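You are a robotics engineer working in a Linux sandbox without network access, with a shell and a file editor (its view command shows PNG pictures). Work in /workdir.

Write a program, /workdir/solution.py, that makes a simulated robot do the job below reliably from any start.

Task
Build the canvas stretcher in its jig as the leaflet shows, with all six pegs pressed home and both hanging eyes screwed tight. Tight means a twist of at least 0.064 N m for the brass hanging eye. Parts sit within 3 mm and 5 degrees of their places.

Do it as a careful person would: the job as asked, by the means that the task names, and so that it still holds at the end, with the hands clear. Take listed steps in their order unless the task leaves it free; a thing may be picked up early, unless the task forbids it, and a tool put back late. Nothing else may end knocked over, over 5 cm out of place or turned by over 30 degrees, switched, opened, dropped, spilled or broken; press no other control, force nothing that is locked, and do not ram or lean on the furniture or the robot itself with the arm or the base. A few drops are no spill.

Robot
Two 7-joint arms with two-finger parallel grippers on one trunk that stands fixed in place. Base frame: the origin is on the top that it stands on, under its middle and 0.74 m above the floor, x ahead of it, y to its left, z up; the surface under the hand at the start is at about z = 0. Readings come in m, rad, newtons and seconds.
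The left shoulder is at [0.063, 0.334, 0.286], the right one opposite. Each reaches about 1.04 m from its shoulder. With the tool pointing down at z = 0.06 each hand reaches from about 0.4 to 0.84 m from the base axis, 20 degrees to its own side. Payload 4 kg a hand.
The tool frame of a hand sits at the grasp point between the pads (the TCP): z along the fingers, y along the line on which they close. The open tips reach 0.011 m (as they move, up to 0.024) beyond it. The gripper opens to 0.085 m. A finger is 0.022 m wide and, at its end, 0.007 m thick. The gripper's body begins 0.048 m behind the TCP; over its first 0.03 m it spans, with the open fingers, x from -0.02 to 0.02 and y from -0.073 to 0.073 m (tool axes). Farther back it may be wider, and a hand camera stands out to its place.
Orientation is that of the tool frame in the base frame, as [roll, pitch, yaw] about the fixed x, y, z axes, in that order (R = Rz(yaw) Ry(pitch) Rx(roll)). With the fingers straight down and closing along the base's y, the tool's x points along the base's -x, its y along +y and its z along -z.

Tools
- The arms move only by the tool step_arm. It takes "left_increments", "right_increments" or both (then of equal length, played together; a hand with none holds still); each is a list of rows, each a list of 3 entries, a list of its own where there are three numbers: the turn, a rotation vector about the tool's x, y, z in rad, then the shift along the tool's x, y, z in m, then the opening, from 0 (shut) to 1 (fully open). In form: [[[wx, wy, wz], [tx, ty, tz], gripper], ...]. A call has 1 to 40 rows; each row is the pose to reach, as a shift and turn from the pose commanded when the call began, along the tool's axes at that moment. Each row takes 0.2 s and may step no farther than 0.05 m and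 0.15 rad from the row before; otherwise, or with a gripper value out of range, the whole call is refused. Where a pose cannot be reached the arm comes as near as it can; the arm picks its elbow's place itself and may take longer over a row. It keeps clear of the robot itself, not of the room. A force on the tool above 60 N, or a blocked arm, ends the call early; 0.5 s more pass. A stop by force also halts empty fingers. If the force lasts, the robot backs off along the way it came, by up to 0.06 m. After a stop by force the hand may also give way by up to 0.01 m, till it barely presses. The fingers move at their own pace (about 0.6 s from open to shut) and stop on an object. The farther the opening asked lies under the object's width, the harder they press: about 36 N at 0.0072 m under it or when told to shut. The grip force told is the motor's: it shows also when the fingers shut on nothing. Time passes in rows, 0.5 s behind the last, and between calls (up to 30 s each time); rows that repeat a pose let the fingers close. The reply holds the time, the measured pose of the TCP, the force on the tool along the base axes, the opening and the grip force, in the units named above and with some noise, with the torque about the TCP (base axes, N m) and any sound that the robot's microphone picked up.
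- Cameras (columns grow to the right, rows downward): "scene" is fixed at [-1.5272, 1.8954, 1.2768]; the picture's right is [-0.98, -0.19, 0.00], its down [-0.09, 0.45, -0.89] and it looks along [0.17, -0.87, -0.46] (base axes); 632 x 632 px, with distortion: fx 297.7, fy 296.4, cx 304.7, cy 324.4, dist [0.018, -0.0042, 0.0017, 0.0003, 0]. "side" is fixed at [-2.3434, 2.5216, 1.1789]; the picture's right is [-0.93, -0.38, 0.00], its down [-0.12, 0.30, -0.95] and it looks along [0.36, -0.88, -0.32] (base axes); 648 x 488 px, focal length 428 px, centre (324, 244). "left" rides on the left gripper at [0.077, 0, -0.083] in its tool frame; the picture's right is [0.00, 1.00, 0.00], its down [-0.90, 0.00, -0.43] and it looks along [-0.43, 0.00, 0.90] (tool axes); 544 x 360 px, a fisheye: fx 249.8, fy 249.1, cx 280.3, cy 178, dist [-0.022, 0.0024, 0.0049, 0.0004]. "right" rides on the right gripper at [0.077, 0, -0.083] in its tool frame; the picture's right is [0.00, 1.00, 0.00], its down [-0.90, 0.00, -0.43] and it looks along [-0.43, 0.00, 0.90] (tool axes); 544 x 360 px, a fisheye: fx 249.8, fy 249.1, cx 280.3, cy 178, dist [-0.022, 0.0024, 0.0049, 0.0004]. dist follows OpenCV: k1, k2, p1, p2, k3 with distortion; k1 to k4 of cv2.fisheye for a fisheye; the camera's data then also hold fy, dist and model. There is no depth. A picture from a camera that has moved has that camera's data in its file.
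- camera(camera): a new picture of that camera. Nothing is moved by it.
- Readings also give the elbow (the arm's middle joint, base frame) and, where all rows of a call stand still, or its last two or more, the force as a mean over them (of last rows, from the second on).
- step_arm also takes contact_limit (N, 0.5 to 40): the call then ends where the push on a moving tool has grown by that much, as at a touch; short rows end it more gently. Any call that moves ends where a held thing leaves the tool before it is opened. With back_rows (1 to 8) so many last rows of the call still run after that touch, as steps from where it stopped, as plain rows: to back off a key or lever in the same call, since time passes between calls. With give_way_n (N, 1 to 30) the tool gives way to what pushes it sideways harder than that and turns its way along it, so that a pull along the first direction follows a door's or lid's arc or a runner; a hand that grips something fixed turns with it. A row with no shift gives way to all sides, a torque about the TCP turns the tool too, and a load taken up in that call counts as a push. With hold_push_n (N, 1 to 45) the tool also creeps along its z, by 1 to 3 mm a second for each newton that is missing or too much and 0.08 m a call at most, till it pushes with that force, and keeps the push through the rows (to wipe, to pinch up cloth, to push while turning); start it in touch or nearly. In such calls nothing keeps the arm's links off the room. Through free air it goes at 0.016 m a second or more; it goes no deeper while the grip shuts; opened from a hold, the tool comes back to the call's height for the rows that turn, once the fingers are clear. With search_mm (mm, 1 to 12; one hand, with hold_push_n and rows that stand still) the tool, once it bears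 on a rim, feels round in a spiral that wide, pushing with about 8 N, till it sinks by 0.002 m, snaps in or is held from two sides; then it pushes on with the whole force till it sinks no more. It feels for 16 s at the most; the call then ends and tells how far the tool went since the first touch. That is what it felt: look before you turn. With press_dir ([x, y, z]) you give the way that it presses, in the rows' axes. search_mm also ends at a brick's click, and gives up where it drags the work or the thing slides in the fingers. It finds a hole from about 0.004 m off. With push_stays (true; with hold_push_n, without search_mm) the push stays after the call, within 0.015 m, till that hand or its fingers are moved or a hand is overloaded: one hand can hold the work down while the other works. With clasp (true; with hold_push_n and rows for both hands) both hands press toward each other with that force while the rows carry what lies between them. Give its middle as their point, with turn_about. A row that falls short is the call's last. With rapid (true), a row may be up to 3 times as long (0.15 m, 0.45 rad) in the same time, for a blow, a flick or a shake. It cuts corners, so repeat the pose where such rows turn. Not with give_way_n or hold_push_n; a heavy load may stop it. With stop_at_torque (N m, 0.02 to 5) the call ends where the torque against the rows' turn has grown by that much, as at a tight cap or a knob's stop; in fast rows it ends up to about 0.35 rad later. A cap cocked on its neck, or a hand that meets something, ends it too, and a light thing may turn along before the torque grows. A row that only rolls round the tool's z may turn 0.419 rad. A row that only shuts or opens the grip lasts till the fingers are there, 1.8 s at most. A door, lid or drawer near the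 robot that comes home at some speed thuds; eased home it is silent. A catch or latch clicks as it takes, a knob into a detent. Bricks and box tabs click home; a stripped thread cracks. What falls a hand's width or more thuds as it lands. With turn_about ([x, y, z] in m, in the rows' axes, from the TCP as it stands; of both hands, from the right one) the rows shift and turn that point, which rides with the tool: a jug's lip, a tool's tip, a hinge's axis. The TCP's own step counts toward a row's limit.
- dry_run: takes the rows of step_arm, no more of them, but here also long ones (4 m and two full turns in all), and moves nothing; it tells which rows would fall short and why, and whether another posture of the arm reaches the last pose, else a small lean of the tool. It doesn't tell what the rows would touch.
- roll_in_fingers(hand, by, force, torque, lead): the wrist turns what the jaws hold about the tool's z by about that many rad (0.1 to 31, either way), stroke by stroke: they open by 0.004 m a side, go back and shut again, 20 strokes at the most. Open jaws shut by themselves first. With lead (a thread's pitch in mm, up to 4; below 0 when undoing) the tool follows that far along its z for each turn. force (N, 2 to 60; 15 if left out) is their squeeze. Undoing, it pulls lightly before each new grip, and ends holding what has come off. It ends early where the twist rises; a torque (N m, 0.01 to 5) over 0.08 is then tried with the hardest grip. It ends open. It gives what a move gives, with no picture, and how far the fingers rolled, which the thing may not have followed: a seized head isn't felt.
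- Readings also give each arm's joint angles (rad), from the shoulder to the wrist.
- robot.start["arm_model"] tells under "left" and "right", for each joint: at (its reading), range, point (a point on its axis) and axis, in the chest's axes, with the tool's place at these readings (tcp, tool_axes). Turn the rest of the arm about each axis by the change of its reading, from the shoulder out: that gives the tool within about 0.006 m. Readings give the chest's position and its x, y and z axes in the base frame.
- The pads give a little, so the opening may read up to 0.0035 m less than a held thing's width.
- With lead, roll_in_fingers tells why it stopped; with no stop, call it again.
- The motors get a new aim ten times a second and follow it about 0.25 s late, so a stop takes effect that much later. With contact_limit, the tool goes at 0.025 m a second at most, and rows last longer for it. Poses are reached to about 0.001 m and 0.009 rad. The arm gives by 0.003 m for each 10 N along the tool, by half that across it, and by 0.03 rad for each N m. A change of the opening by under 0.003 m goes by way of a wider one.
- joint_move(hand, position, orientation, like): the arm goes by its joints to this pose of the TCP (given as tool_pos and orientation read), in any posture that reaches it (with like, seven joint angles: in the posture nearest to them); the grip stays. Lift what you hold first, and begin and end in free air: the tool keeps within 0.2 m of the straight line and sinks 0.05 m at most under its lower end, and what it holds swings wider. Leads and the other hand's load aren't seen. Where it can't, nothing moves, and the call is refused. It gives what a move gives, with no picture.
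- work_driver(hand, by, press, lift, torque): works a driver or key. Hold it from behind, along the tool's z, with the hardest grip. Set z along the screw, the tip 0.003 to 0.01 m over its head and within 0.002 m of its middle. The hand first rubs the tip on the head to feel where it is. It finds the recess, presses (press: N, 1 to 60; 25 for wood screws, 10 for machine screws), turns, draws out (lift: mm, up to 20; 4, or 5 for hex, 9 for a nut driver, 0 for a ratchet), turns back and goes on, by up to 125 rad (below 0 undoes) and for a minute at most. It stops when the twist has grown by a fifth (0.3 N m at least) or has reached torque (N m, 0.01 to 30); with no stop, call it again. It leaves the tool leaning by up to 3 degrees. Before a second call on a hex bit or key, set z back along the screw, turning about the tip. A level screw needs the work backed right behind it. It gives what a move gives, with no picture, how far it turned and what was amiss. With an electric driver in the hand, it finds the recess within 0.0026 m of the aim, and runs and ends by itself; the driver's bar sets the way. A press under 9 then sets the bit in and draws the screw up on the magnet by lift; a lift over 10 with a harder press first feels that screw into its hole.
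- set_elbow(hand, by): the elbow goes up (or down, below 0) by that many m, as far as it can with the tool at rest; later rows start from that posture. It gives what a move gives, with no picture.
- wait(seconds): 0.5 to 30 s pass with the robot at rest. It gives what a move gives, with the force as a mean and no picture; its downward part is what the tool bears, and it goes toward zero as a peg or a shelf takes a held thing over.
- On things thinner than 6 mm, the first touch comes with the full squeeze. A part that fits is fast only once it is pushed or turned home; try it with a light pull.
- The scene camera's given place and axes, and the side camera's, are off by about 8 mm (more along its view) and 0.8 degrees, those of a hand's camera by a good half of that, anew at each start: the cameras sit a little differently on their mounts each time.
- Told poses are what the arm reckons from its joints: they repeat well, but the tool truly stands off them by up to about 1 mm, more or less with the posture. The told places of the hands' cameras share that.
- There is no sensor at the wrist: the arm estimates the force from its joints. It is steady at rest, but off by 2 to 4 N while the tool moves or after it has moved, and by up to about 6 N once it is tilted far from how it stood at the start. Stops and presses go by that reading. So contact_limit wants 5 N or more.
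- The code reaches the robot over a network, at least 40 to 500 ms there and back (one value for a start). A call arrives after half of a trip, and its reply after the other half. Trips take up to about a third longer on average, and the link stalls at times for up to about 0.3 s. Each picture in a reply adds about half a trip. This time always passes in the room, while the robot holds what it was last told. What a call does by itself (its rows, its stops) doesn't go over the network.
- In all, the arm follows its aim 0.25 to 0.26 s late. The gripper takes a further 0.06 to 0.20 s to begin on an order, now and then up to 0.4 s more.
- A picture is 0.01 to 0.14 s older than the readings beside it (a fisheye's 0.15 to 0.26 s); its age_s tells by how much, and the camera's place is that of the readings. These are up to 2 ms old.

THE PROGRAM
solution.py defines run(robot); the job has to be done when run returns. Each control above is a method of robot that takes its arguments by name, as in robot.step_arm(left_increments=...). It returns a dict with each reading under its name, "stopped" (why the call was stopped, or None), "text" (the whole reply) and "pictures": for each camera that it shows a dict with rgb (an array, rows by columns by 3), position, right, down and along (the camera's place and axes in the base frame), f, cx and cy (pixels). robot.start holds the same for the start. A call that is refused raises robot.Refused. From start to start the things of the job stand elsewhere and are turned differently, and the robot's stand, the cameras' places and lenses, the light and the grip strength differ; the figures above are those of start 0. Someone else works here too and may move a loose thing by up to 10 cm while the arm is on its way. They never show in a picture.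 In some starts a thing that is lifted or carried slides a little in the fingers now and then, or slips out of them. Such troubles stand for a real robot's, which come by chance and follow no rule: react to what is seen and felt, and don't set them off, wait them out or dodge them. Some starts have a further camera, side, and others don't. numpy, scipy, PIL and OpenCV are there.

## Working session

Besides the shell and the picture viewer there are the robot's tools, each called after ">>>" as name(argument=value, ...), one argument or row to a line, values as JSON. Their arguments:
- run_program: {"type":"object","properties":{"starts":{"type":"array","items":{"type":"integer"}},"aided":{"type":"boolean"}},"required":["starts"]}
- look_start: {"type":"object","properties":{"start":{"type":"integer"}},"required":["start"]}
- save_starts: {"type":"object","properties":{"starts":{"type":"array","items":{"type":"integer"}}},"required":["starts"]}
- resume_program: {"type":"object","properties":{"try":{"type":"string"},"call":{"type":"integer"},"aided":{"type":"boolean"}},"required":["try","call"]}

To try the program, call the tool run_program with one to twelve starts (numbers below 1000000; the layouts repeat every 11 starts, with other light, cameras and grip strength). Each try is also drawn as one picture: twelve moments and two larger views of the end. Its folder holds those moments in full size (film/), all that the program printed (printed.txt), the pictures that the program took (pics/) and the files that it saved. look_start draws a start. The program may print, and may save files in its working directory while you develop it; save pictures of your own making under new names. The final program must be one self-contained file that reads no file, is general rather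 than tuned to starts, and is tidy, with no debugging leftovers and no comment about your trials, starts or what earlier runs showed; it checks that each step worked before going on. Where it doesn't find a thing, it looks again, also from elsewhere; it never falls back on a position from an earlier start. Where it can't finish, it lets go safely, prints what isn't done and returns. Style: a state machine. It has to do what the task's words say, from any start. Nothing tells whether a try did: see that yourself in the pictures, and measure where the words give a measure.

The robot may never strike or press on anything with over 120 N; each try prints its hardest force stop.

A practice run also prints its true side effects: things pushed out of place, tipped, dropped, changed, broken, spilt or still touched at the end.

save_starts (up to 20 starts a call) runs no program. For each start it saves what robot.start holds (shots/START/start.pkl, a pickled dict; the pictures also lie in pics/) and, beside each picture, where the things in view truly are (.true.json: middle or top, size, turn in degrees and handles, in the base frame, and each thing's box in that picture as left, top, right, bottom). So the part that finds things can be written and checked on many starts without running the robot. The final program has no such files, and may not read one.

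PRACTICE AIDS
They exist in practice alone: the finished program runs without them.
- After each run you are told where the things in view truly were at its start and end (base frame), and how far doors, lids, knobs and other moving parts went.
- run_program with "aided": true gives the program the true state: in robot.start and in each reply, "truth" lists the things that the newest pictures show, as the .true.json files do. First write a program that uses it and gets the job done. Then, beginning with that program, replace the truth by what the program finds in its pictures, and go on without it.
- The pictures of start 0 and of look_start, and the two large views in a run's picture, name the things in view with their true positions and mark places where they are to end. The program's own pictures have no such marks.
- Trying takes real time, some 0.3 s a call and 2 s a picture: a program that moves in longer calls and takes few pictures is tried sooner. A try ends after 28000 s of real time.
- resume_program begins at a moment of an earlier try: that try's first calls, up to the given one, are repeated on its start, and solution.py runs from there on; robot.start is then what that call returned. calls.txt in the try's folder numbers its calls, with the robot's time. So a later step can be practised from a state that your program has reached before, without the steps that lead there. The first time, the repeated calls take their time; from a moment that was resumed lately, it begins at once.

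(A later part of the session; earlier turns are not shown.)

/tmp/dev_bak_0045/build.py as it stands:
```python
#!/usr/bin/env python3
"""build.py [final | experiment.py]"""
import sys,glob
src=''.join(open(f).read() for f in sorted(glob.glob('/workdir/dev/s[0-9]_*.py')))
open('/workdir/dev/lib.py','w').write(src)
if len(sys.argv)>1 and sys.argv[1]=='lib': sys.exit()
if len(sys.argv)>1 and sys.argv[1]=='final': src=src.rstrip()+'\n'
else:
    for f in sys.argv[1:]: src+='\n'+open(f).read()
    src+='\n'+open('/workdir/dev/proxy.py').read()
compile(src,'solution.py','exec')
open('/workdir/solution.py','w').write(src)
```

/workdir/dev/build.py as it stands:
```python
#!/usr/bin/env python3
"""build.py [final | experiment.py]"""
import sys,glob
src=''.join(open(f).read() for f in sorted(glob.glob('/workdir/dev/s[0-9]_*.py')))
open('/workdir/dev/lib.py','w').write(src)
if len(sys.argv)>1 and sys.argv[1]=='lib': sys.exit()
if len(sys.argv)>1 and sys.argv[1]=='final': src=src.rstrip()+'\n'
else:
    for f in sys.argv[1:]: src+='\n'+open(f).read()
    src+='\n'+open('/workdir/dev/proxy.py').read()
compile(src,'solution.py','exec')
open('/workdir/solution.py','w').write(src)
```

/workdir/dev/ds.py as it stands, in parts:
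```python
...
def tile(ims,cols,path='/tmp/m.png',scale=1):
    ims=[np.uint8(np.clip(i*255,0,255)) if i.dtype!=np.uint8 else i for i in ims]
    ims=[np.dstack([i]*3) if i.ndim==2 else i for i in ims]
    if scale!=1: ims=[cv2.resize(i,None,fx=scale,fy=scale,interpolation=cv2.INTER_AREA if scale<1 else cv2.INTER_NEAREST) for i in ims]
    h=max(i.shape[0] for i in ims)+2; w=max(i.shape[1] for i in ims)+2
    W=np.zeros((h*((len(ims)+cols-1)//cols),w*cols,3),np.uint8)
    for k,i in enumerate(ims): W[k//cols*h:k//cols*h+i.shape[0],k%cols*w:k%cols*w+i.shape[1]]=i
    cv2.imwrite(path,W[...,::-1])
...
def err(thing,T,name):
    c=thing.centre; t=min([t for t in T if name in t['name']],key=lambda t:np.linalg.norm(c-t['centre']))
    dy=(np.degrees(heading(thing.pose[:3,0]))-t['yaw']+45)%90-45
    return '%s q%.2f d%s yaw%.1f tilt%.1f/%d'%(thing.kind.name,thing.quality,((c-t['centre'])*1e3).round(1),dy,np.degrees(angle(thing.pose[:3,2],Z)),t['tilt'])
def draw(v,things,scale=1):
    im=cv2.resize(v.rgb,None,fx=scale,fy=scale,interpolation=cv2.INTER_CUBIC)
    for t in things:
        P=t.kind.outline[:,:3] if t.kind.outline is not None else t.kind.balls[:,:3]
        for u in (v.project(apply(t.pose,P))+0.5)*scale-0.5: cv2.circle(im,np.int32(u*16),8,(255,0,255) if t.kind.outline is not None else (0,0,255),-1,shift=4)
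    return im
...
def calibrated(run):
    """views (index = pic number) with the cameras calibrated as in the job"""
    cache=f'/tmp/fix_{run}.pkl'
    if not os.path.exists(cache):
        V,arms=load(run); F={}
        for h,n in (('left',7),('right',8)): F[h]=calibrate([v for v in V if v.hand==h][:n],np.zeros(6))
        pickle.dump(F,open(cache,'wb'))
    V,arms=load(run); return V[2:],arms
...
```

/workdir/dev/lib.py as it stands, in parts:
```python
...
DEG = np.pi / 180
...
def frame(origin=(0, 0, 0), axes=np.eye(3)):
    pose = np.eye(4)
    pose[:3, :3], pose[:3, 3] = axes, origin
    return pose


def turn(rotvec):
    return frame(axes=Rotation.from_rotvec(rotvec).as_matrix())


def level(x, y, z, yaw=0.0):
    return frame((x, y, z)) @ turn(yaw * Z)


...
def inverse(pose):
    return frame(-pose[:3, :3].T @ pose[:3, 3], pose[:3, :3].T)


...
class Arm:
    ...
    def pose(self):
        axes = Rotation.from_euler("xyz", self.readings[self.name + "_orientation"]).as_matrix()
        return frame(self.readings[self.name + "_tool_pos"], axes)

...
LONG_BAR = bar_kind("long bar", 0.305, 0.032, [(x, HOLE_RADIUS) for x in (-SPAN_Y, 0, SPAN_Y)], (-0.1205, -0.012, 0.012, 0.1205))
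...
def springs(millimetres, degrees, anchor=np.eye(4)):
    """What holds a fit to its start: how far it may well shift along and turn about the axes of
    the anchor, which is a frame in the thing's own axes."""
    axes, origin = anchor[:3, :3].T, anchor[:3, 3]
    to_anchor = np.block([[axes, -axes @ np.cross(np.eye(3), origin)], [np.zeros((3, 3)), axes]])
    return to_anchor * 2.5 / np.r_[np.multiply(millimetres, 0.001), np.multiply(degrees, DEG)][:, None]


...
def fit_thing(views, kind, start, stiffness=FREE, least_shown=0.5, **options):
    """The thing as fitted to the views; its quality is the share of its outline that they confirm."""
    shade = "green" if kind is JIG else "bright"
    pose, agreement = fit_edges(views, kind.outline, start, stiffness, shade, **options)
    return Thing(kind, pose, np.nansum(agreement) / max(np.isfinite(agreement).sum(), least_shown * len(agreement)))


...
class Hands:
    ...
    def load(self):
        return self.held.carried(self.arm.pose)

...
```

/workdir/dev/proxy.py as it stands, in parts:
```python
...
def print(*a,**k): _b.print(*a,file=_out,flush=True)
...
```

>>> resume_program(
  try="018_start19",
  call=265,
  aided=true,
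)

```text
start 19: the program ran to its end; ended at 469 s after 11 calls; force stops 0; side effects: none; picture: runs/019_start19/film.png
truly, at the start (base frame, m): long stretcher bar middle [0.361, 0.314, 0.015], turned 9.0 degrees; long stretcher bar middle [0.309, 0.234, 0.015], turned -3.0 degrees; narrow cross brace middle [0.306, 0.17, 0.015], turned -3.0 degrees; short stretcher bar middle [0.303, -0.288, 0.015], turned 0.0 degrees; short stretcher bar middle [0.303, -0.35, 0.015], turned 0.0 degrees; wooden peg middle [0.458, -0.311, 0.014], turned -60.0 degrees; wooden peg middle [0.297, -0.39, 0.02], turned 173.0 degrees; wooden peg middle [0.359, -0.548, 0.014], turned 25.0 degrees; wooden peg middle [0.541, -0.439, 0.014], turned -114.0 degrees; wooden peg middle [0.166, -0.409, 0.01], turned -99.0 degrees; wooden peg middle [0.493, -0.381, 0.014], turned 82.0 degrees; brass hanging eye middle [0.123, -0.465, 0.004], turned 163.0 degrees; brass hanging eye middle [0.136, -0.336, 0.004], turned -175.0 degrees; stretcher leaflet middle [0.598, -0.108, 0.133], turned -89.0 degrees; peg board middle [0.303, -0.385, 0.013], turned -90.0 degrees; stretcher jig middle [0.303, -0.06, 0.013], turned -90.0 degrees
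truly, at the end (base frame, m): long stretcher bar middle [0.402, -0.06, 0.026], turned -90.0 degrees; long stretcher bar middle [0.205, -0.061, 0.026], turned -90.0 degrees; narrow cross brace middle [0.303, -0.061, 0.026], turned 0.0 degrees; short stretcher bar middle [0.303, -0.197, 0.026], turned 0.0 degrees; short stretcher bar middle [0.303, 0.076, 0.026], turned -180.0 degrees; wooden peg middle [0.458, -0.311, 0.014], turned -60.0 degrees; wooden peg middle [0.297, -0.39, 0.02], turned 173.0 degrees; wooden peg middle [0.359, -0.548, 0.014], turned 25.0 degrees; wooden peg middle [0.205, 0.076, 0.033], turned 44.0 degrees; wooden peg middle [0.402, 0.076, 0.033], turned -83.0 degrees; wooden peg middle [0.205, -0.061, 0.033], turned -176.0 degrees; stretcher jig middle [0.303, -0.06, 0.013], turned -90.0 degrees; bar board middle [0.309, 0.234, 0.003], turned -93.0 degrees; stretcher leaflet middle [0.598, -0.108, 0.133], turned -89.0 degrees; peg board middle [0.303, -0.385, 0.013], turned -90.0 degrees; white picture box right side middle [0.327, 0.212, -0.218], turned to 0.0 degrees (shut 90.0, open 0.0)
truly, parts that move: white picture box inner wall turns from 90 (shut) to 0 (open) degrees: 0 at the start, 0 to 0 on the way, 0 at the end; white picture box right side turns from 90 (shut) to 0 (open) degrees: 0 at the start, 0 to 0 on the way, 0 at the end; white picture box front wall turns from 90 (shut) to 0 (open) degrees: -0 at the start, -0 to -0 on the way, -0 at the end
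done 8/13 t=469
```

```bash
cd /workdir; python3 dev/build.py dev/probe.py
```

```text
(no output)
```

>>> run_program(
  starts=[25,30,31,28],
  aided=true,
)

```text
start 25: the program ran to its end; ended at 1467 s after 793 calls; force stops 0; side effects: none; picture: runs/020_start25/film.png
truly, at the start (base frame, m): long stretcher bar middle [0.4, 0.423, 0.012], turned -17.0 degrees; long stretcher bar middle [0.428, 0.274, 0.015], turned 2.0 degrees; narrow cross brace middle [0.43, 0.21, 0.015], turned 2.0 degrees; short stretcher bar middle [0.353, -0.288, 0.015], turned 0.0 degrees; short stretcher bar middle [0.33, -0.353, 0.015], turned -173.0 degrees; wooden peg middle [0.624, -0.383, 0.014], turned -143.0 degrees; wooden peg middle [0.568, -0.436, 0.014], turned 114.0 degrees; wooden peg middle [0.335, -0.597, 0.014], turned -145.0 degrees; wooden peg middle [0.466, -0.456, 0.02], turned -63.0 degrees; wooden peg middle [0.518, -0.153, 0.014], turned 75.0 degrees; wooden peg middle [0.467, -0.36, 0.02], turned 7.0 degrees; brass hanging eye middle [0.216, -0.478, 0.005], turned -167.0 degrees; brass hanging eye middle [0.489, -0.496, 0.006], turned -95.0 degrees; peg board middle [0.353, -0.385, 0.013], turned -90.0 degrees; stretcher jig middle [0.353, -0.06, 0.013], turned -90.0 degrees; stretcher leaflet middle [0.643, -0.06, 0.133], turned -90.0 degrees
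truly, at the end (base frame, m): long stretcher bar middle [0.449, -0.06, 0.026], turned -90.0 degrees; long stretcher bar middle [0.252, -0.06, 0.026], turned -90.0 degrees; narrow cross brace middle [0.35, -0.06, 0.026], turned 180.0 degrees; short stretcher bar middle [0.35, 0.077, 0.026], turned 0.0 degrees; short stretcher bar middle [0.35, -0.196, 0.026], turned 180.0 degrees; wooden peg middle [0.449, 0.077, 0.033], turned 112.0 degrees; wooden peg middle [0.449, -0.196, 0.033], turned -63.0 degrees; wooden peg middle [0.252, -0.06, 0.033], turned 47.0 degrees; brass hanging eye middle [0.216, -0.478, 0.005], turned -167.0 degrees; peg board middle [0.353, -0.385, 0.013], turned -90.0 degrees; basket middle [0.283, -0.86, 0.03], turned -90.0 degrees; inkpot middle [0.133, -0.86, 0.028], turned -70.0 degrees; bar board middle [0.428, 0.274, 0.003], turned -88.0 degrees
truly, parts that move: white picture box right front ear turns from 90 (shut) to 0 (open) degrees: 0 at the start, 0 to 0 on the way, 0 at the end; white picture box right side turns from 90 (shut) to 0 (open) degrees: 0 at the start, 0 to 0 on the way, 0 at the end; white picture box front wall turns from 90 (shut) to 0 (open) degrees: -0 at the start, -0 to -0 on the way, -0 at the end; white picture box inner wall turns from 90 (shut) to 0 (open) degrees: 0 at the start, 0 to 0 on the way, 0 at the end; white picture box left side turns from 90 (shut) to 0 (open) degrees: 0 at the start, 0 to 0 on the way, 0 at the end
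done 11/13 t=1467 91:the long bar does not lie in its seat; 133:no long bar is to be seen; 175:no long bar is to be seen; 216:no long bar is to be seen; 307:the short bar is no longer where it was; 743:no hand gets at the eye in its hole; 745:no hand gets at the eye in its hole; 747:no hand gets at the eye in its hole; 749:no hand gets at the eye in its hole; 751:no hand gets at the eye in its hole; 753:no hand get

start 30: the program ran to its end; ended at 1253 s after 607 calls; force stops 0; side effects: none; picture: runs/020_start30/film.png
truly, at the start (base frame, m): long stretcher bar middle [0.361, 0.314, 0.015], turned 9.0 degrees; long stretcher bar middle [0.308, 0.234, 0.015], turned -3.0 degrees; narrow cross brace middle [0.306, 0.17, 0.015], turned -3.0 degrees; short stretcher bar middle [0.303, -0.288, 0.015], turned 0.0 degrees; short stretcher bar middle [0.303, -0.35, 0.015], turned 0.0 degrees; wooden peg middle [0.459, -0.311, 0.014], turned -60.0 degrees; wooden peg middle [0.297, -0.39, 0.02], turned 173.0 degrees; wooden peg middle [0.359, -0.548, 0.014], turned 26.0 degrees; wooden peg middle [0.541, -0.439, 0.014], turned -114.0 degrees; wooden peg middle [0.167, -0.409, 0.01], turned -99.0 degrees; wooden peg middle [0.493, -0.381, 0.014], turned 82.0 degrees; brass hanging eye middle [0.123, -0.465, 0.004], turned 163.0 degrees; brass hanging eye middle [0.136, -0.336, 0.004], turned -175.0 degrees; stretcher jig middle [0.303, -0.06, 0.013], turned -90.0 degrees; stretcher leaflet middle [0.598, -0.108, 0.133], turned -89.0 degrees; peg board middle [0.303, -0.385, 0.013], turned -90.0 degrees
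truly, at the end (base frame, m): long stretcher bar middle [0.402, -0.06, 0.026], turned -90.0 degrees; long stretcher bar middle [0.205, -0.059, 0.026], turned -90.0 degrees; narrow cross brace middle [0.303, -0.06, 0.026], turned 0.0 degrees; short stretcher bar middle [0.303, 0.077, 0.026], turned -180.0 degrees; short stretcher bar middle [0.302, -0.196, 0.026], turned 0.0 degrees; wooden peg middle [0.402, -0.06, 0.033], turned -21.0 degrees; wooden peg middle [0.401, -0.197, 0.033], turned -29.0 degrees; wooden peg middle [0.204, -0.196, 0.033], turned 123.0 degrees; wooden peg middle [0.205, -0.059, 0.033], turned -11.0 degrees; wooden peg middle [0.205, 0.077, 0.033], turned -44.0 degrees; wooden peg middle [0.402, 0.076, 0.033], turned 164.0 degrees; brass hanging eye middle [0.303, 0.077, 0.041], turned 26.0 degrees; brass hanging eye middle [0.302, -0.196, 0.041], turned -25.0 degrees; peg board middle [0.303, -0.385, 0.013], turned -90.0 degrees; basket middle [0.233, -0.86, 0.03], turned -90.0 degrees; inkpot middle [0.083, -0.86, 0.028], turned -70.0 degrees
truly, parts that move: white picture box inner wall turns from 90 (shut) to 0 (open) degrees: 0 at the start, 0 to 0 on the way, 0 at the end; white picture box wall top turns from 90 (shut) to 0 (open) degrees: 0 at the start, 0 to 0 on the way, 0 at the end
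done 13/13 t=1253 356:the fingers missed the peg

start 31: the program ran to its end; ended at 1340 s after 623 calls; force stops 0; side effects: none; picture: runs/020_start31/film.png
truly, at the start (base frame, m): long stretcher bar middle [0.313, 0.403, 0.013], turned 46.0 degrees; long stretcher bar middle [0.353, 0.25, 0.015], turned 4.0 degrees; narrow cross brace middle [0.293, 0.182, 0.015], turned -174.0 degrees; short stretcher bar middle [0.353, -0.288, 0.015], turned 0.0 degrees; short stretcher bar middle [0.353, -0.35, 0.015], turned 0.0 degrees; wooden peg middle [0.215, -0.369, 0.014], turned 47.0 degrees; wooden peg middle [0.242, -0.547, 0.014], turned 20.0 degrees; wooden peg middle [0.567, -0.354, 0.014], turned 30.0 degrees; wooden peg middle [0.302, -0.575, 0.014], turned -116.0 degrees; wooden peg middle [0.181, -0.439, 0.014], turned 40.0 degrees; wooden peg middle [0.643, -0.376, 0.014], turned -4.0 degrees; brass hanging eye middle [0.202, -0.316, 0.004], turned -104.0 degrees; brass hanging eye middle [0.31, -0.518, 0.005], turned 77.0 degrees; stretcher jig middle [0.353, -0.06, 0.013], turned -90.0 degrees; stretcher leaflet middle [0.649, -0.038, 0.133], turned -91.0 degrees; peg board middle [0.353, -0.385, 0.013], turned -90.0 degrees
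truly, at the end (base frame, m): long stretcher bar middle [0.452, -0.06, 0.026], turned -90.0 degrees; long stretcher bar middle [0.255, -0.059, 0.026], turned -90.0 degrees; narrow cross brace middle [0.353, -0.06, 0.026], turned 180.0 degrees; short stretcher bar middle [0.353, 0.077, 0.026], turned -180.0 degrees; short stretcher bar middle [0.354, -0.196, 0.026], turned 0.0 degrees; wooden peg middle [0.255, -0.196, 0.033], turned 46.0 degrees; wooden peg middle [0.452, -0.06, 0.033], turned 90.0 degrees; brass hanging eye middle [0.353, 0.077, 0.041], turned 26.0 degrees; peg board middle [0.353, -0.385, 0.013], turned -90.0 degrees; basket middle [0.283, -0.86, 0.03], turned -90.0 degrees; inkpot middle [0.133, -0.86, 0.028], turned -70.0 degrees; bar board middle [0.353, 0.25, 0.003], turned -86.0 degrees
truly, parts that move: white picture box inner wall turns from 90 (shut) to 0 (open) degrees: 0 at the start, 0 to 0 on the way, 0 at the end
done 13/13 t=1339

start 28: the program ran to its end; ended at 1199 s after 545 calls; force stops 0; side effects: none; picture: runs/020_start28/film.png
truly, at the start (base frame, m): long stretcher bar middle [0.328, 0.403, 0.012], turned -23.0 degrees; long stretcher bar middle [0.315, 0.242, 0.015], turned -3.0 degrees; narrow cross brace middle [0.312, 0.178, 0.015], turned -3.0 degrees; short stretcher bar middle [0.353, -0.288, 0.015], turned 0.0 degrees; short stretcher bar middle [0.353, -0.35, 0.015], turned 0.0 degrees; wooden peg middle [0.521, -0.343, 0.014], turned -137.0 degrees; wooden peg middle [0.433, -0.546, 0.014], turned 92.0 degrees; wooden peg middle [0.174, -0.211, 0.014], turned -35.0 degrees; wooden peg middle [0.274, -0.536, 0.014], turned -38.0 degrees; wooden peg middle [0.516,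 -0.301, 0.014], turned 132.0 degrees; wooden peg middle [0.328, -0.537, 0.008], turned -177.0 degrees; brass hanging eye middle [0.221, -0.507, 0.009], turned -12.0 degrees; brass hanging eye middle [0.517, -0.142, 0.004], turned 159.0 degrees; peg board middle [0.353, -0.385, 0.013], turned -90.0 degrees; stretcher jig middle [0.353, -0.06, 0.013], turned -90.0 degrees; stretcher leaflet middle [0.65, -0.087, 0.133], turned -90.0 degrees
truly, at the end (base frame, m): long stretcher bar middle [0.445, -0.053, 0.026], turned -89.0 degrees; long stretcher bar middle [0.248, -0.057, 0.026], turned -88.0 degrees; narrow cross brace middle [0.347, -0.055, 0.026], turned 1.0 degrees; short stretcher bar middle [0.343, 0.081, 0.026], turned -179.0 degrees; short stretcher bar middle [0.35, -0.192, 0.026], turned 1.0 degrees; wooden peg middle [0.445, -0.053, 0.033], turned -95.0 degrees; wooden peg middle [0.252, -0.194, 0.033], turned -77.0 degrees; wooden peg middle [0.442, 0.084, 0.033], turned 134.0 degrees; brass hanging eye middle [0.35, -0.192, 0.041], turned 155.0 degrees; peg board middle [0.353, -0.385, 0.013], turned -90.0 degrees; basket middle [0.283, -0.86, 0.03], turned -90.0 degrees; inkpot middle [0.133, -0.86, 0.028], turned -70.0 degrees; bar board middle [0.315, 0.242, 0.003], turned -93.0 degrees
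truly, parts that move: white picture box inner wall turns from 90 (shut) to 0 (open) degrees: 0 at the start, 0 to 0 on the way, 0 at the end; white picture box right side turns from 90 (shut) to 0 (open) degrees: 0 at the start, 0 to 0 on the way, 0 at the end; white picture box front wall turns from 90 (shut) to 0 (open) degrees: -0 at the start, -0 to -0 on the way, -0 at the end; white picture box left side turns from 90 (shut) to 0 (open) degrees: 0 at the start, 0 to 0 on the way, 0 at the end
done 13/13 t=1198
```

```bash
cd /workdir; dev/show 020_start25 | sed -n '/== pick t/,/== survey/p' | sed -n 1,75p | grep -vE "^  #[0-9]+ joint" | tail -42 | cut -c1-180;  dev/show 020_start25 | grep -A14 "== survey" | grep -E "seen (long|short|brace)|survey|filled" | cut -c1-150; dev/show 020_start25 | grep -E "seen (long|short|brace)|filled"| cut -c1-150 | head -40
```

```text
  #62 step_arm l  t 126.6 [0.2553, -0.0335, 0.0442] F [-1.8, 0.9, -1.3] gap 0.0437 0.0
  #63 step_arm l  t 128.0 [0.2551, -0.0329, 0.0941] F [-1.0, 1.3, -1.3] gap 0.0437 0.0
== check_bar t 128.0 call 63 left seat 0
  #66 camera l pic 15
    follow
    fit jig q0.98 [352.8 -60.9  10.4] yaw-0.1 tilt0.0 | err [-0.2 -0.9 -2.6] true yaw -90 tilt 0 moved [-1.1 -0.4  1.9]
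    fit peg board q0.97 [ 342.4 -450.1   13.5] yaw-0.1 tilt0.0 | err [-10.6 -65.1   0.5] true yaw -90 tilt 0 moved [-0.3 -0.1  0.7]
    bar_in
    fit long bar q1.00 [255.5 -60.6  27.1] yaw89.7 tilt0.8 | err [ 0.5 -0.6  1.1] true yaw -90 tilt 0 moved [1.3 0.1 1.1]
== plan t 134.2 call 66 left seat 12
    grasp cost 1.6 lean 1 gap 52 width 32 pad 27.0,-5.0 seat 1
== pick t 134.2 call 66 left seat 1
  #67 step_arm l  t 136.1 [0.3017, -0.0603, 0.1742] F [-0.2, -0.1, -1.4] gap 0.0524 0.0
  #70 camera l pic 16
    seen_again
    fit long bar q0.95 [400.6 423.1  12.1] yaw-17.5 tilt1.0 | err [0.6 0.1 0.1] true yaw -17 tilt 3 moved [0.2 0.2 0.1]
  #71 step_arm l  t 142.3 [0.426, 0.4151, 0.0615] F [0.4, 0.1, 0.6] gap 0.0524 0.0
  #72 step_arm l CL t 145.7 [0.4257, 0.4152, 0.036] F [0.5, 0.1, -0.7] gap 0.0524 0.0
    touch_down ends -0.5 above, off [-0.4  0.1]
  #73 step_arm l  t 146.8 [0.426, 0.4151, 0.0363] F [0.2, 0.1, -0.7] gap 0.0524 0.1
  #74 step_arm l CL t 148.2 [0.4263, 0.415, 0.0305] F [0.5, -0.2, -0.3] gap 0.0524 0.1
    touch_down ends -1.0 above, off [ 0.2 -0.1]
  #75 step_arm l  t 150.1 [0.4263, 0.415, 0.0306] F [-0.3, -0.2, 0.3] gap 0.0325 21.9
  #76 step_arm l  t 151.5 [0.4259, 0.4154, 0.0805] F [-0.7, 1.2, -2.0] gap 0.0325 21.9
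== lay_bar t 151.5 call 76 left seat 1
    regard
  #80 camera l pic 17
    fit long bar q0.56 [451.5 -60.5 111.4] yaw-90.2 tilt1.0 | err [0.5 0.5 0.4] true yaw -90 tilt 3 moved [0.3 0.5 0.7]
    follow
    fit jig q0.95 [352.2 -61.2  10. ] yaw-0.2 tilt0.0 | err [-0.8 -1.2 -3. ] true yaw -90 tilt 0 moved [-0.6 -0.3  1.5]
  #81 step_arm l  t 160.2 [0.4503, -0.0883, 0.0577] F [-0.1, 0.5, -1.3] gap 0.0325 21.8
  #82 step_arm l  t 161.3 [0.4507, -0.0894, 0.0586] F [-0.8, 1.1, -2.1] gap 0.0325 21.5
  #83 step_arm l  t 162.5 [0.4504, -0.0895, 0.0574] F [-1.2, 2.3, -1.5] gap 0.0325 21.9
  #84 step_arm l  t 163.7 [0.4504, -0.0883, 0.0582] F [1.1, 1.6, -1.0] gap 0.0325 22.1
  #85 step_arm l CL t 165.9 [0.451, -0.0891, 0.0489] F [-1.3, 0.9, 0.4] gap 0.0319 22.4
     >> stopped in row 7 (left hand): the force on the tool changed by as much as was asked; the commanded pose now lies on the row's line, as far along as the tool got
    touch_down ends 5.0 above, off [ 0.6 -0.3]
  #86 step_arm l {'hold_push_n': 10, 'search_mm': 3} t 183.3 [0.4497, -0.0899, 0.0457] F [-8.7, 0.3, 8.6] gap 0.0319 21.9
     >> the left tool went since the first touch: [-0.0015, -0.0007, -0.0029]
  #87 step_arm l  t 184.9 [0.4495, -0.0897, 0.0457] F [-0.9, -0.1, 0.4] gap 0.0437 0.1
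  #88 step_arm l  t 186.3 [0.4535, -0.0875, 0.0915] F [-0.5, 0.1, -1.2] gap 0.0437 0.0
== check_bar t 186.3 call 88 left seat 1
== survey t 0.0 call 0 left seat None
== survey t 193.8 call 92 left seat 1
== survey t 294.9 call 134 right seat 12
== survey t 380.2 call 176 left seat 12
== survey t 481.2 call 217 right seat 12
== survey t 667.1 call 308 right seat 3
    seen short bar q1.00 [ 329.8 -353.1   14.7] yaw7.4 tilt0.1 | err [-0.2 -0.1 -0.3] true yaw -173 tilt 0
    seen short bar q1.00 [ 352.7 -288.1   14.7] yaw-0.1 tilt0.3 | err [-0.3 -0.1 -0.3] true yaw 0 tilt 0
    seen brace q0.99 [429.4 210.5  14.2] yaw1.6 tilt0.2 | err [-0.6  0.5 -0.8] true yaw 2 tilt 0
    seen long bar q0.99 [427.6 274.3  14.7] yaw1.6 tilt0.8 | err [-0.4  0.3 -0.3] true yaw 2 tilt 0
    seen long bar q0.96 [400.4 422.9  11.9] yaw-17.5 tilt1.1 | err [ 0.4 -0.1 -0.1] true yaw -17 tilt 3
    filled [] done []
    seen short bar q0.99 [ 329.7 -353.    14.7] yaw7.5 tilt0.3 | err [-0.3 -0.  -0.3] true yaw -173 tilt 0
    seen brace q0.99 [429.3 210.5  14.5] yaw1.6 tilt0.2 | err [-0.7  0.5 -0.5] true yaw 2 tilt 0
    seen short bar q0.98 [ 352.6 -288.    14.5] yaw-0.0 tilt0.4 | err [-0.4  0.  -0.5] true yaw 0 tilt 0
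    filled [0] done [0]
    seen short bar q1.00 [ 329.8 -352.9   14.8] yaw7.5 tilt0.6 | err [-0.2  0.1 -0.2] true yaw -173 tilt 0
    seen short bar q0.99 [ 352.8 -288.    14.7] yaw-0.0 tilt0.5 | err [-0.2  0.  -0.3] true yaw 0 tilt 0
    seen brace q0.98 [429.4 210.4  14.3] yaw1.6 tilt0.1 | err [-0.6  0.4 -0.7] true yaw 2 tilt 0
    filled [0] done [0]
    seen short bar q1.00 [ 352.8 -288.1   14.6] yaw-0.1 tilt0.3 | err [-0.2 -0.1 -0.4] true yaw 0 tilt 0
    seen brace q0.98 [429.3 210.4  14.6] yaw1.6 tilt0.1 | err [-0.7  0.4 -0.4] true yaw 2 tilt 0
    seen short bar q0.98 [ 329.7 -353.    14.6] yaw7.5 tilt0.3 | err [-0.3 -0.  -0.4] true yaw -173 tilt 0
    filled [0] done [0]
    seen short bar q1.00 [ 352.8 -288.2   14.9] yaw-0.1 tilt0.1 | err [-0.2 -0.2 -0.1] true yaw 0 tilt 0
    seen short bar q0.99 [ 329.8 -353.1   14.8] yaw7.5 tilt0.2 | err [-0.2 -0.1 -0.2] true yaw -173 tilt 0
    seen brace q0.98 [429.4 210.5  14.6] yaw1.6 tilt0.1 | err [-0.6  0.5 -0.4] true yaw 2 tilt 0
    seen long bar q0.96 [448.7 -62.8  29.9] yaw-89.5 tilt2.2 | err [-0.3  0.2 -0.1] true yaw -89 tilt 2
    filled [0] done [0]
    seen short bar q0.99 [ 349.6 -306.3   14.6] yaw9.2 tilt0.5 | err [-0.4  0.7 -0.4] true yaw -171 tilt 0
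    seen brace q0.99 [429.4 210.6  14.3] yaw1.6 tilt0.1 | err [-0.6  0.6 -0.7] true yaw 2 tilt 0
    filled [0, 1, 2] done [1, 0, 2]
```

```bash
cd /workdir; cat > /tmp/a.py <<'E'
from ds import *
run='020_start25'
V,_=calibrated(run)
v=V[17]; print([t for t in v.truth if 'long' in t['name']])
start=level(0.4515,-0.0605,0.1114-0.009,-90.2*DEG)
ims=[]
for pitch in (0,-3,3,-6,6):
    st=start@frame((0,0,0.009))@turn(pitch*DEG*Y)@frame((0,0,-0.009))
    anchor=inverse(st)@v.tool
    f=fit_thing([v],LONG_BAR,st,springs((8,1.5,1.5),(0.5,4,1),anchor),0.2)
    print(pitch,err(f,v.truth,'long'),np.degrees(f.pose[2,:2]).round(1))
    if pitch==0: ims.append(draw(v,[f],1.5))
ims.append(draw(V[18],[],1.5))
tile(ims,2)
E
dev/py /tmp/a.py
```

```text
[{'name': 'long stretcher bar', 'centre': [0.451, -0.061, 0.111], 'size': [0.305, 0.032, 0.018], 'yaw': -90.0, 'tilt': 3, 'foot_top_z': [0.101, 0.121]}, {'name': 'long stretcher bar', 'centre': [0.255, -0.06, 0.026], 'size': [0.305, 0.032, 0.018], 'yaw': -90.0, 'tilt': 0, 'foot_top_z': [0.017, 0.035]}]
0 long bar q0.59 d[0.5 0.7 0.9] yaw-0.1 tilt0.9/3 [-0.9 -0. ]
-3 long bar q0.55 d[0.6 0.9 1.5] yaw-0.1 tilt0.9/3 [ 0.8 -0. ]
3 long bar q0.51 d[0.4 0.4 0.2] yaw-0.3 tilt2.4/3 [-2.4 -0. ]
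-6 long bar q0.40 d[0.6 1.1 2.1] yaw-0.2 tilt2.9/3 [ 2.9 -0. ]
6 long bar q0.40 d[ 0.3  0.1 -0.4] yaw-0.5 tilt3.7/3 [-3.7 -0. ]
```

View /tmp/m.png

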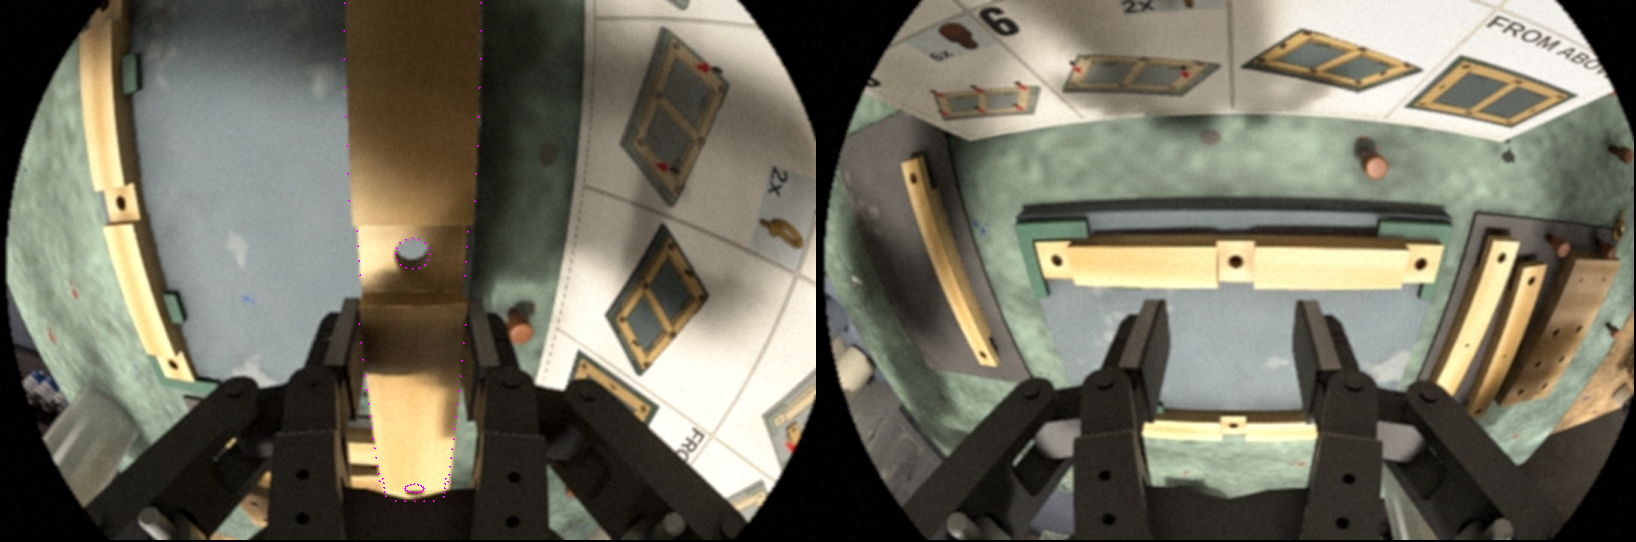

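```bash
cd /workdir; dev/show 020_start25 | grep -B22 -m1 "TROUBLE no hand gets at the eye in" | cut -c1-170; echo; dev/show 020_start30 | grep -B17 -m1 "TROUBLE" | cut -c1-170;  dev/show 020_start30 | grep -A24 -m1 "TROUBLE" | grep -E "==|examined|grasp|touch" | cut -c1-170; for r in 25 28; do dev/py - <<E
import pickle
L=pickle.load(open('/workdir/runs/020_start$r/log.pkl','rb')); last=None
for i,(n,k,r) in enumerate(L):
    for t in (r.get('truth') or []) if n=='camera' else []:
        if 'jig' in t['name']:
            c=(t['centre'],t['yaw'])
            if c!=last: print(i,c)
            last=c
E
done
```

```text
  #730 step_arm r  t 1390.7 [0.3379, 0.1045, 0.101] F [-1.1, -3.1, -0.5] gap 0.0217 21.7
     >> right hand out of reach, approached as far as the arm can: row 1 (row 1: joint 6 at its end (1 is at the shoulder); short by 0.003 m and 0.035 rad)
  #731 step_arm r  t 1391.7 [0.3381, 0.1035, 0.1011] F [-0.5, -2.9, -0.8] gap 0.0217 21.4
     >> right hand out of reach, approached as far as the arm can: row 1 (row 1: joint 6 at its end (1 is at the shoulder); short by 0.003 m and 0.035 rad)
  #732 step_arm r CL t 1392.9 [0.3389, 0.1056, 0.1002] F [-1.1, -3.1, -0.8] gap 0.0217 22.0
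     >> right hand out of reach, approached as far as the arm can: row 2 (row 2: joint 6 at its end (1 is at the shoulder); short by 0.003 m and 0.017 rad)
    touch_down ends 2.0 above, off [-2.6 -1.6]
  #733 step_arm r  t 1393.8 [0.3386, 0.1055, 0.1038] F [-1.5, -2.5, -0.2] gap 0.0217 22.2
  #734 step_arm r  t 1394.8 [0.3387, 0.1054, 0.1034] F [-1.9, -3.0, -0.3] gap 0.0217 21.6
     >> right hand out of reach, approached as far as the arm can: row 1 (row 1: joint 6 at its end (1 is at the shoulder); short by 0.001 m and 0.052 rad)
  #735 step_arm r  t 1396.0 [0.3379, 0.1043, 0.1035] F [-1.5, -2.6, 0.3] gap 0.0217 21.8
  #736 step_arm r  t 1397.2 [0.3384, 0.1032, 0.1033] F [-1.5, -2.5, 0.7] gap 0.0217 21.6
  #737 step_arm r CL t 1399.2 [0.3378, 0.1023, 0.0913] F [0.1, -2.4, 0.8] gap 0.0217 21.9
    touch_down ends -8.9 above, off [-1.1 -4.5]
  #738 step_arm r  t 1401.0 [0.3379, 0.1022, 0.0914] F [-0.1, -2.5, 0.5] gap 0.0332 0.1
  #739 step_arm r  t 1402.4 [0.3367, 0.0996, 0.1412] F [-2.0, -1.6, -0.8] gap 0.0332 0.1
== screw t 1402.4 call 739 right seat 11
  #740 step_arm r  t 1403.4 [0.3368, 0.0996, 0.1408] F [-2.0, -1.8, -0.4] gap 0.0332 0.0
  #741 joint_move r  t 1407.6 [0.3825, -0.4491, 0.1494] F [-1.0, -0.3, -2.0] gap 0.0332 0.0
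  #742 joint_move r  t 1409.8 [0.2497, -0.6204, 0.1999] F [0.2, -0.1, -0.7] gap 0.0332 0.0
  #743 step_arm l  t 1411.3 [0.2498, 0.5501, 0.2] F [-0.5, 1.1, 0.0] gap 0.0341 0.2
screw: no hand gets at the eye in its hole
!! TROUBLE no hand gets at the eye in its hole

== plan t 594.1 call 346 right seat 12
    grasp cost 6.6 lean 50 gap 30 width 16 pad 3.0,0.0 seat None
== pick t 594.1 call 346 right seat None
  #347 step_arm r  t 599.8 [0.3496, -0.5643, 0.1004] F [-0.5, -0.4, 1.0] gap 0.03 0.0
  #348 joint_move r  t 602.3 [0.3506, -0.5628, 0.0775] F [-0.2, -1.4, 0.8] gap 0.03 0.1
  #350 camera r pic 55
    seen_again
    fit peg q0.87 [ 356.7 -550.7   17.1] yaw5.3 tilt180.0 | err [-2.3 -2.7  3.1] true yaw 26 tilt 180 moved [-1.8 -2.3 -0.2]
  #351 step_arm r  t 604.8 [0.3486, -0.5647, 0.0565] F [0.9, -2.2, 1.6] gap 0.03 0.0
  #352 step_arm r CL t 608.1 [0.3486, -0.5648, 0.0314] F [0.6, -0.9, 1.1] gap 0.03 0.0
    touch_down ends -0.3 above, off [0.1 0.1]
  #353 step_arm r  t 609.1 [0.3486, -0.5648, 0.0315] F [0.2, -0.5, 1.1] gap 0.03 0.0
  #354 step_arm r CL t 610.4 [0.3484, -0.5647, 0.0252] F [0.8, -1.2, 1.1] gap 0.03 0.0
    touch_down ends -1.5 above, off [-0.1  0.2]
  #355 step_arm r  t 611.6 [0.3484, -0.5647, 0.025] F [1.3, -0.9, 1.6] gap 0.0 23.6
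  #356 step_arm r  t 613.1 [0.3485, -0.5648, 0.026] F [1.0, -0.9, 1.2] gap 0.03 0.1
pick: the fingers missed the peg
!! TROUBLE the fingers missed the peg
== recover t 613.1 call 356 right seat None
== examine t 614.8 call 357 right seat 12
    examined peg q0.87 [ 366.1 -539.5   16.4] yaw-0.1 tilt178.8 | err [-0.9 -0.5  2.4] true yaw 77 tilt 180
== plan t 624.6 call 363 right seat 12
    grasp cost 5.4 lean 60 gap 30 width 16 pad -6.0,0.0 seat None
== pick t 624.6 call 363 right seat None
    touch_down ends 0.1 above, off [0.  0.4]
    touch_down ends -1.6 above, off [0.1 0.5]
4 ([0.353, -0.06, 0.013], -90.0)
91 ([0.35, -0.06, 0.013], -90.0)
4 ([0.353, -0.06, 0.013], -90.0)
67 ([0.349, -0.057, 0.013], -90.0)
91 ([0.347, -0.055, 0.013], -88.0)
```

```bash
cd /workdir; dev/show 020_start25 | sed -n '/#680 /,/#730 /p' | grep -vE "stopped in row" | cut -c1-170 | tail -52; dev/show 020_start28 | sed -n '/== lay_bar/,/== check_bar/p' | head -24 | cut -c1-170;  dev/show 020_start30 | grep -B4 "== plan t 594.1" | cut -c1-170
```

```text
    touch_down ends 2.1 above, off [-0.8 -8.4]
  #707 step_arm r  t 1364.0 [0.3392, 0.0997, 0.1018] F [0.2, -1.4, -0.2] gap 0.0217 21.8
  #708 step_arm r  t 1365.1 [0.3391, 0.1013, 0.1222] F [-1.5, -1.1, -0.6] gap 0.0217 21.6
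    regard
  #710 camera r pic 132
    fit eye q0.92 [348.   80.8 110.2] yaw23.6 tilt4.0 | err [-1.   0.8  1.2] true yaw 23 tilt 6 moved [ 0.1 -0.4 -0.6]
    fit eye q0.91 [347.9  81.2 110.8] yaw23.1 tilt4.8 | err [-1.1  1.2  1.8] true yaw 23 tilt 6 moved [ 1.1 -2.4 -0.6]
    fit eye q0.91 [347.9  81.4 111.5] yaw24.2 tilt2.8 | err [-1.1  1.4  2.5] true yaw 23 tilt 6 moved [-1.2  2.7  0.5]
    fit eye q0.92 [348.   80.5 109.6] yaw23.5 tilt4.1 | err [-1.   0.5  0.6] true yaw 23 tilt 6 moved [ 0.1 -0.3 -0.6]
    follow
    fit jig q0.84 [349.7 -60.5  10. ] yaw0.0 tilt0.0 | err [-0.3 -0.5 -3. ] true yaw -90 tilt 0 moved [-0.6 -0.5  1.5]
    hole_in
    fit short bar q1.00 [350.4  76.9  26.1] yaw-0.0 tilt0.0 | err [ 0.4 -0.1  0.1] true yaw 0 tilt 0 moved [0.7 0.9 0.1]
  #711 step_arm r  t 1368.1 [0.3391, 0.1013, 0.122] F [-1.6, -0.9, -0.3] gap 0.0217 21.7
     >> right hand out of reach, approached as far as the arm can: row 1 (row 1: joint 6 at its end (1 is at the shoulder); short by 0.017 m and 0.035 rad)
  #712 step_arm r CL t 1371.6 [0.335, 0.1019, 0.0937] F [-1.7, -1.6, 1.1] gap 0.0217 21.9
     >> right hand out of reach, approached as far as the arm can: row 14 (row 14: joint 6 at its end (1 is at the shoulder); short by 0.004 m and 0.017 rad)
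    touch_down ends 28.6 above, off [5.4 3.3]
  #713 step_arm r  t 1372.6 [0.335, 0.1019, 0.098] F [-1.3, -2.9, -0.2] gap 0.0217 21.8
  #714 step_arm r  t 1373.6 [0.335, 0.1019, 0.0979] F [-1.1, -3.0, -0.4] gap 0.0217 21.4
     >> right hand out of reach, approached as far as the arm can: row 1 (row 1: joint 6 at its end (1 is at the shoulder); short by 0.009 m and 0.052 rad)
  #715 step_arm r  t 1374.6 [0.335, 0.1017, 0.0978] F [-0.7, -3.1, -0.6] gap 0.0217 22.0
     >> right hand out of reach, approached as far as the arm can: row 1 (row 1: joint 6 at its end (1 is at the shoulder); short by 0.007 m and 0.035 rad)
  #716 step_arm r  t 1375.6 [0.335, 0.1019, 0.098] F [-0.9, -3.4, -0.5] gap 0.0217 22.1
     >> right hand out of reach, approached as far as the arm can: row 1 (row 1: joint 6 at its end (1 is at the shoulder); short by 0.007 m and 0.035 rad)
  #717 step_arm r CL t 1377.0 [0.3363, 0.1013, 0.0951] F [-0.3, -2.9, 0.5] gap 0.0217 21.8
     >> right hand out of reach, approached as far as the arm can: row 3 (row 3: joint 6 at its end (1 is at the shoulder); short by 0.004 m and 0.017 rad)
    touch_down ends 1.4 above, off [-3.4 -8.7]
  #718 step_arm r  t 1377.9 [0.3359, 0.1014, 0.0981] F [-0.6, -2.6, 0.0] gap 0.0217 21.9
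  #719 step_arm r  t 1378.9 [0.3365, 0.1034, 0.0989] F [-0.2, -3.7, -0.6] gap 0.0217 22.1
     >> right hand out of reach, approached as far as the arm can: row 1 (row 1: joint 6 at its end (1 is at the shoulder); short by 0.005 m and 0.052 rad)
  #720 step_arm r  t 1380.0 [0.3364, 0.1028, 0.0985] F [-1.2, -3.1, -0.9] gap 0.0217 21.4
     >> right hand out of reach, approached as far as the arm can: row 1 (row 1: joint 6 at its end (1 is at the shoulder); short by 0.003 m and 0.035 rad)
  #721 step_arm r  t 1381.1 [0.3374, 0.101, 0.0983] F [-0.9, -2.3, -1.2] gap 0.0217 21.8
     >> right hand out of reach, approached as far as the arm can: row 1 (row 1: joint 6 at its end (1 is at the shoulder); short by 0.004 m and 0.035 rad)
  #722 step_arm r CL t 1382.5 [0.3379, 0.1013, 0.0959] F [-0.1, -3.0, 0.2] gap 0.0217 21.7
     >> right hand out of reach, approached as far as the arm can: row 3 (row 3: joint 6 at its end (1 is at the shoulder); short by 0.004 m and 0.017 rad)
    touch_down ends 0.8 above, off [-2.6 -4.2]
  #723 step_arm r  t 1383.4 [0.3381, 0.1014, 0.0992] F [-0.6, -2.6, -1.2] gap 0.0217 21.8
  #724 step_arm r  t 1384.4 [0.3381, 0.1013, 0.0988] F [-0.5, -2.7, -1.2] gap 0.0217 21.7
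     >> right hand out of reach, approached as far as the arm can: row 1 (row 1: joint 6 at its end (1 is at the shoulder); short by 0.013 m and 0.052 rad)
  #725 step_arm r  t 1385.4 [0.3381, 0.1014, 0.0989] F [-0.4, -2.9, -1.1] gap 0.0217 21.7
     >> right hand out of reach, approached as far as the arm can: row 1 (row 1: joint 6 at its end (1 is at the shoulder); short by 0.009 m and 0.035 rad)
  #726 step_arm r  t 1386.4 [0.3378, 0.1035, 0.0994] F [-0.6, -2.8, -0.2] gap 0.0217 21.8
     >> right hand out of reach, approached as far as the arm can: row 1 (row 1: joint 6 at its end (1 is at the shoulder); short by 0.008 m and 0.035 rad)
  #727 step_arm r CL t 1387.8 [0.3377, 0.1044, 0.0982] F [-0.9, -2.7, -0.5] gap 0.0217 21.7
     >> right hand out of reach, approached as far as the arm can: row 3 (row 3: joint 6 at its end (1 is at the shoulder); short by 0.003 m and 0.017 rad)
    touch_down ends 2.3 above, off [ -1.3 -10. ]
  #728 step_arm r  t 1388.7 [0.3378, 0.1045, 0.1011] F [-1.3, -2.6, -0.9] gap 0.0217 21.6
  #729 step_arm r  t 1389.7 [0.3379, 0.1044, 0.1009] F [-1.2, -3.1, -0.8] gap 0.0217 21.6
     >> right hand out of reach, approached as far as the arm can: row 1 (row 1: joint 6 at its end (1 is at the shoulder); short by 0.005 m and 0.052 rad)
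  #730 step_arm r  t 1390.7 [0.3379, 0.1045, 0.101] F [-1.1, -3.1, -0.5] gap 0.0217 21.7
== lay_bar t 115.3 call 53 left seat 0
  #54 joint_move l  t 117.9 [0.2543, -0.0877, 0.1292] F [0.1, 0.9, -0.7] gap 0.032 40.7
    regard
  #56 camera l pic 14
    fit long bar q0.52 [254.6 -60.9 112. ] yaw-90.0 tilt0.4 | err [-0.4 -0.9  1. ] true yaw -90 tilt 0 moved [-0.1 -0.1  0.3]
    follow
    fit jig q0.85 [353.6 -61.1   9.6] yaw-0.0 tilt0.0 | err [ 0.6 -1.1 -3.4] true yaw -90 tilt 0 moved [ 0.4 -0.4  0.5]
  #57 step_arm l  t 121.5 [0.2554, -0.0878, 0.0572] F [-0.7, -0.8, 0.4] gap 0.032 41.0
  #58 step_arm l  t 122.7 [0.2552, -0.0879, 0.0572] F [0.1, -0.5, -0.1] gap 0.032 41.0
  #59 step_arm l  t 123.9 [0.2551, -0.0879, 0.0571] F [0.3, -1.1, 0.0] gap 0.032 41.1
  #60 step_arm l  t 125.1 [0.2551, -0.0879, 0.057] F [0.4, -0.8, -0.1] gap 0.032 40.7
  #61 step_arm l CL t 127.2 [0.2551, -0.0883, 0.0513] F [-0.3, -0.1, 1.2] gap 0.032 40.7
     >> stopped in row 6 (left hand): the force on the tool changed by as much as was asked; the commanded pose now lies on the row's line, as far along as the tool got
    touch_down ends 8.1 above, off [-0.1 -0.5]
  #62 step_arm l {'hold_push_n': 10, 'search_mm': 3} t 145.0 [0.2513, -0.0852, 0.0429] F [0.3, 2.1, 10.4] gap 0.032 41.3
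     >> the left tool went since the first touch: [-0.0036, 0.0026, -0.0011]
  #63 step_arm l  t 147.1 [0.2513, -0.085, 0.0429] F [0.7, 1.0, 1.2] gap 0.0432 0.1
  #64 step_arm l  t 148.5 [0.2503, -0.0849, 0.0897] F [-0.4, 0.1, -0.1] gap 0.0432 0.1
== check_bar t 148.5 call 64 left seat 0
== lay_bar t 172.5 call 77 left seat 1
  #78 joint_move l  t 176.2 [0.4479, -0.0834, 0.1289] F [-0.1, 0.3, 0.3] gap 0.0324 40.4
    regard
  #80 camera l pic 17
    fit long bar q0.65 [447.6 -56.4 112.1] yaw-89.4 tilt0.2 | err [0.6 0.6 1.1] true yaw -89 tilt 3 moved [0.  0.4 0.6]
  #346 camera r pic 54
    follow
    fit peg board q0.95 [ 293.1 -450.2   13.4] yaw-0.2 tilt0.0 | err [ -9.9 -65.2   0.4] true yaw -90 tilt 0 moved [ 0.3 -0.5  0.4]
    examined peg q0.84 [ 358.5 -548.4   17.3] yaw5.3 tilt177.4 | err [-0.5 -0.4  3.3] true yaw 26 tilt 180
== plan t 594.1 call 346 right seat 12
```

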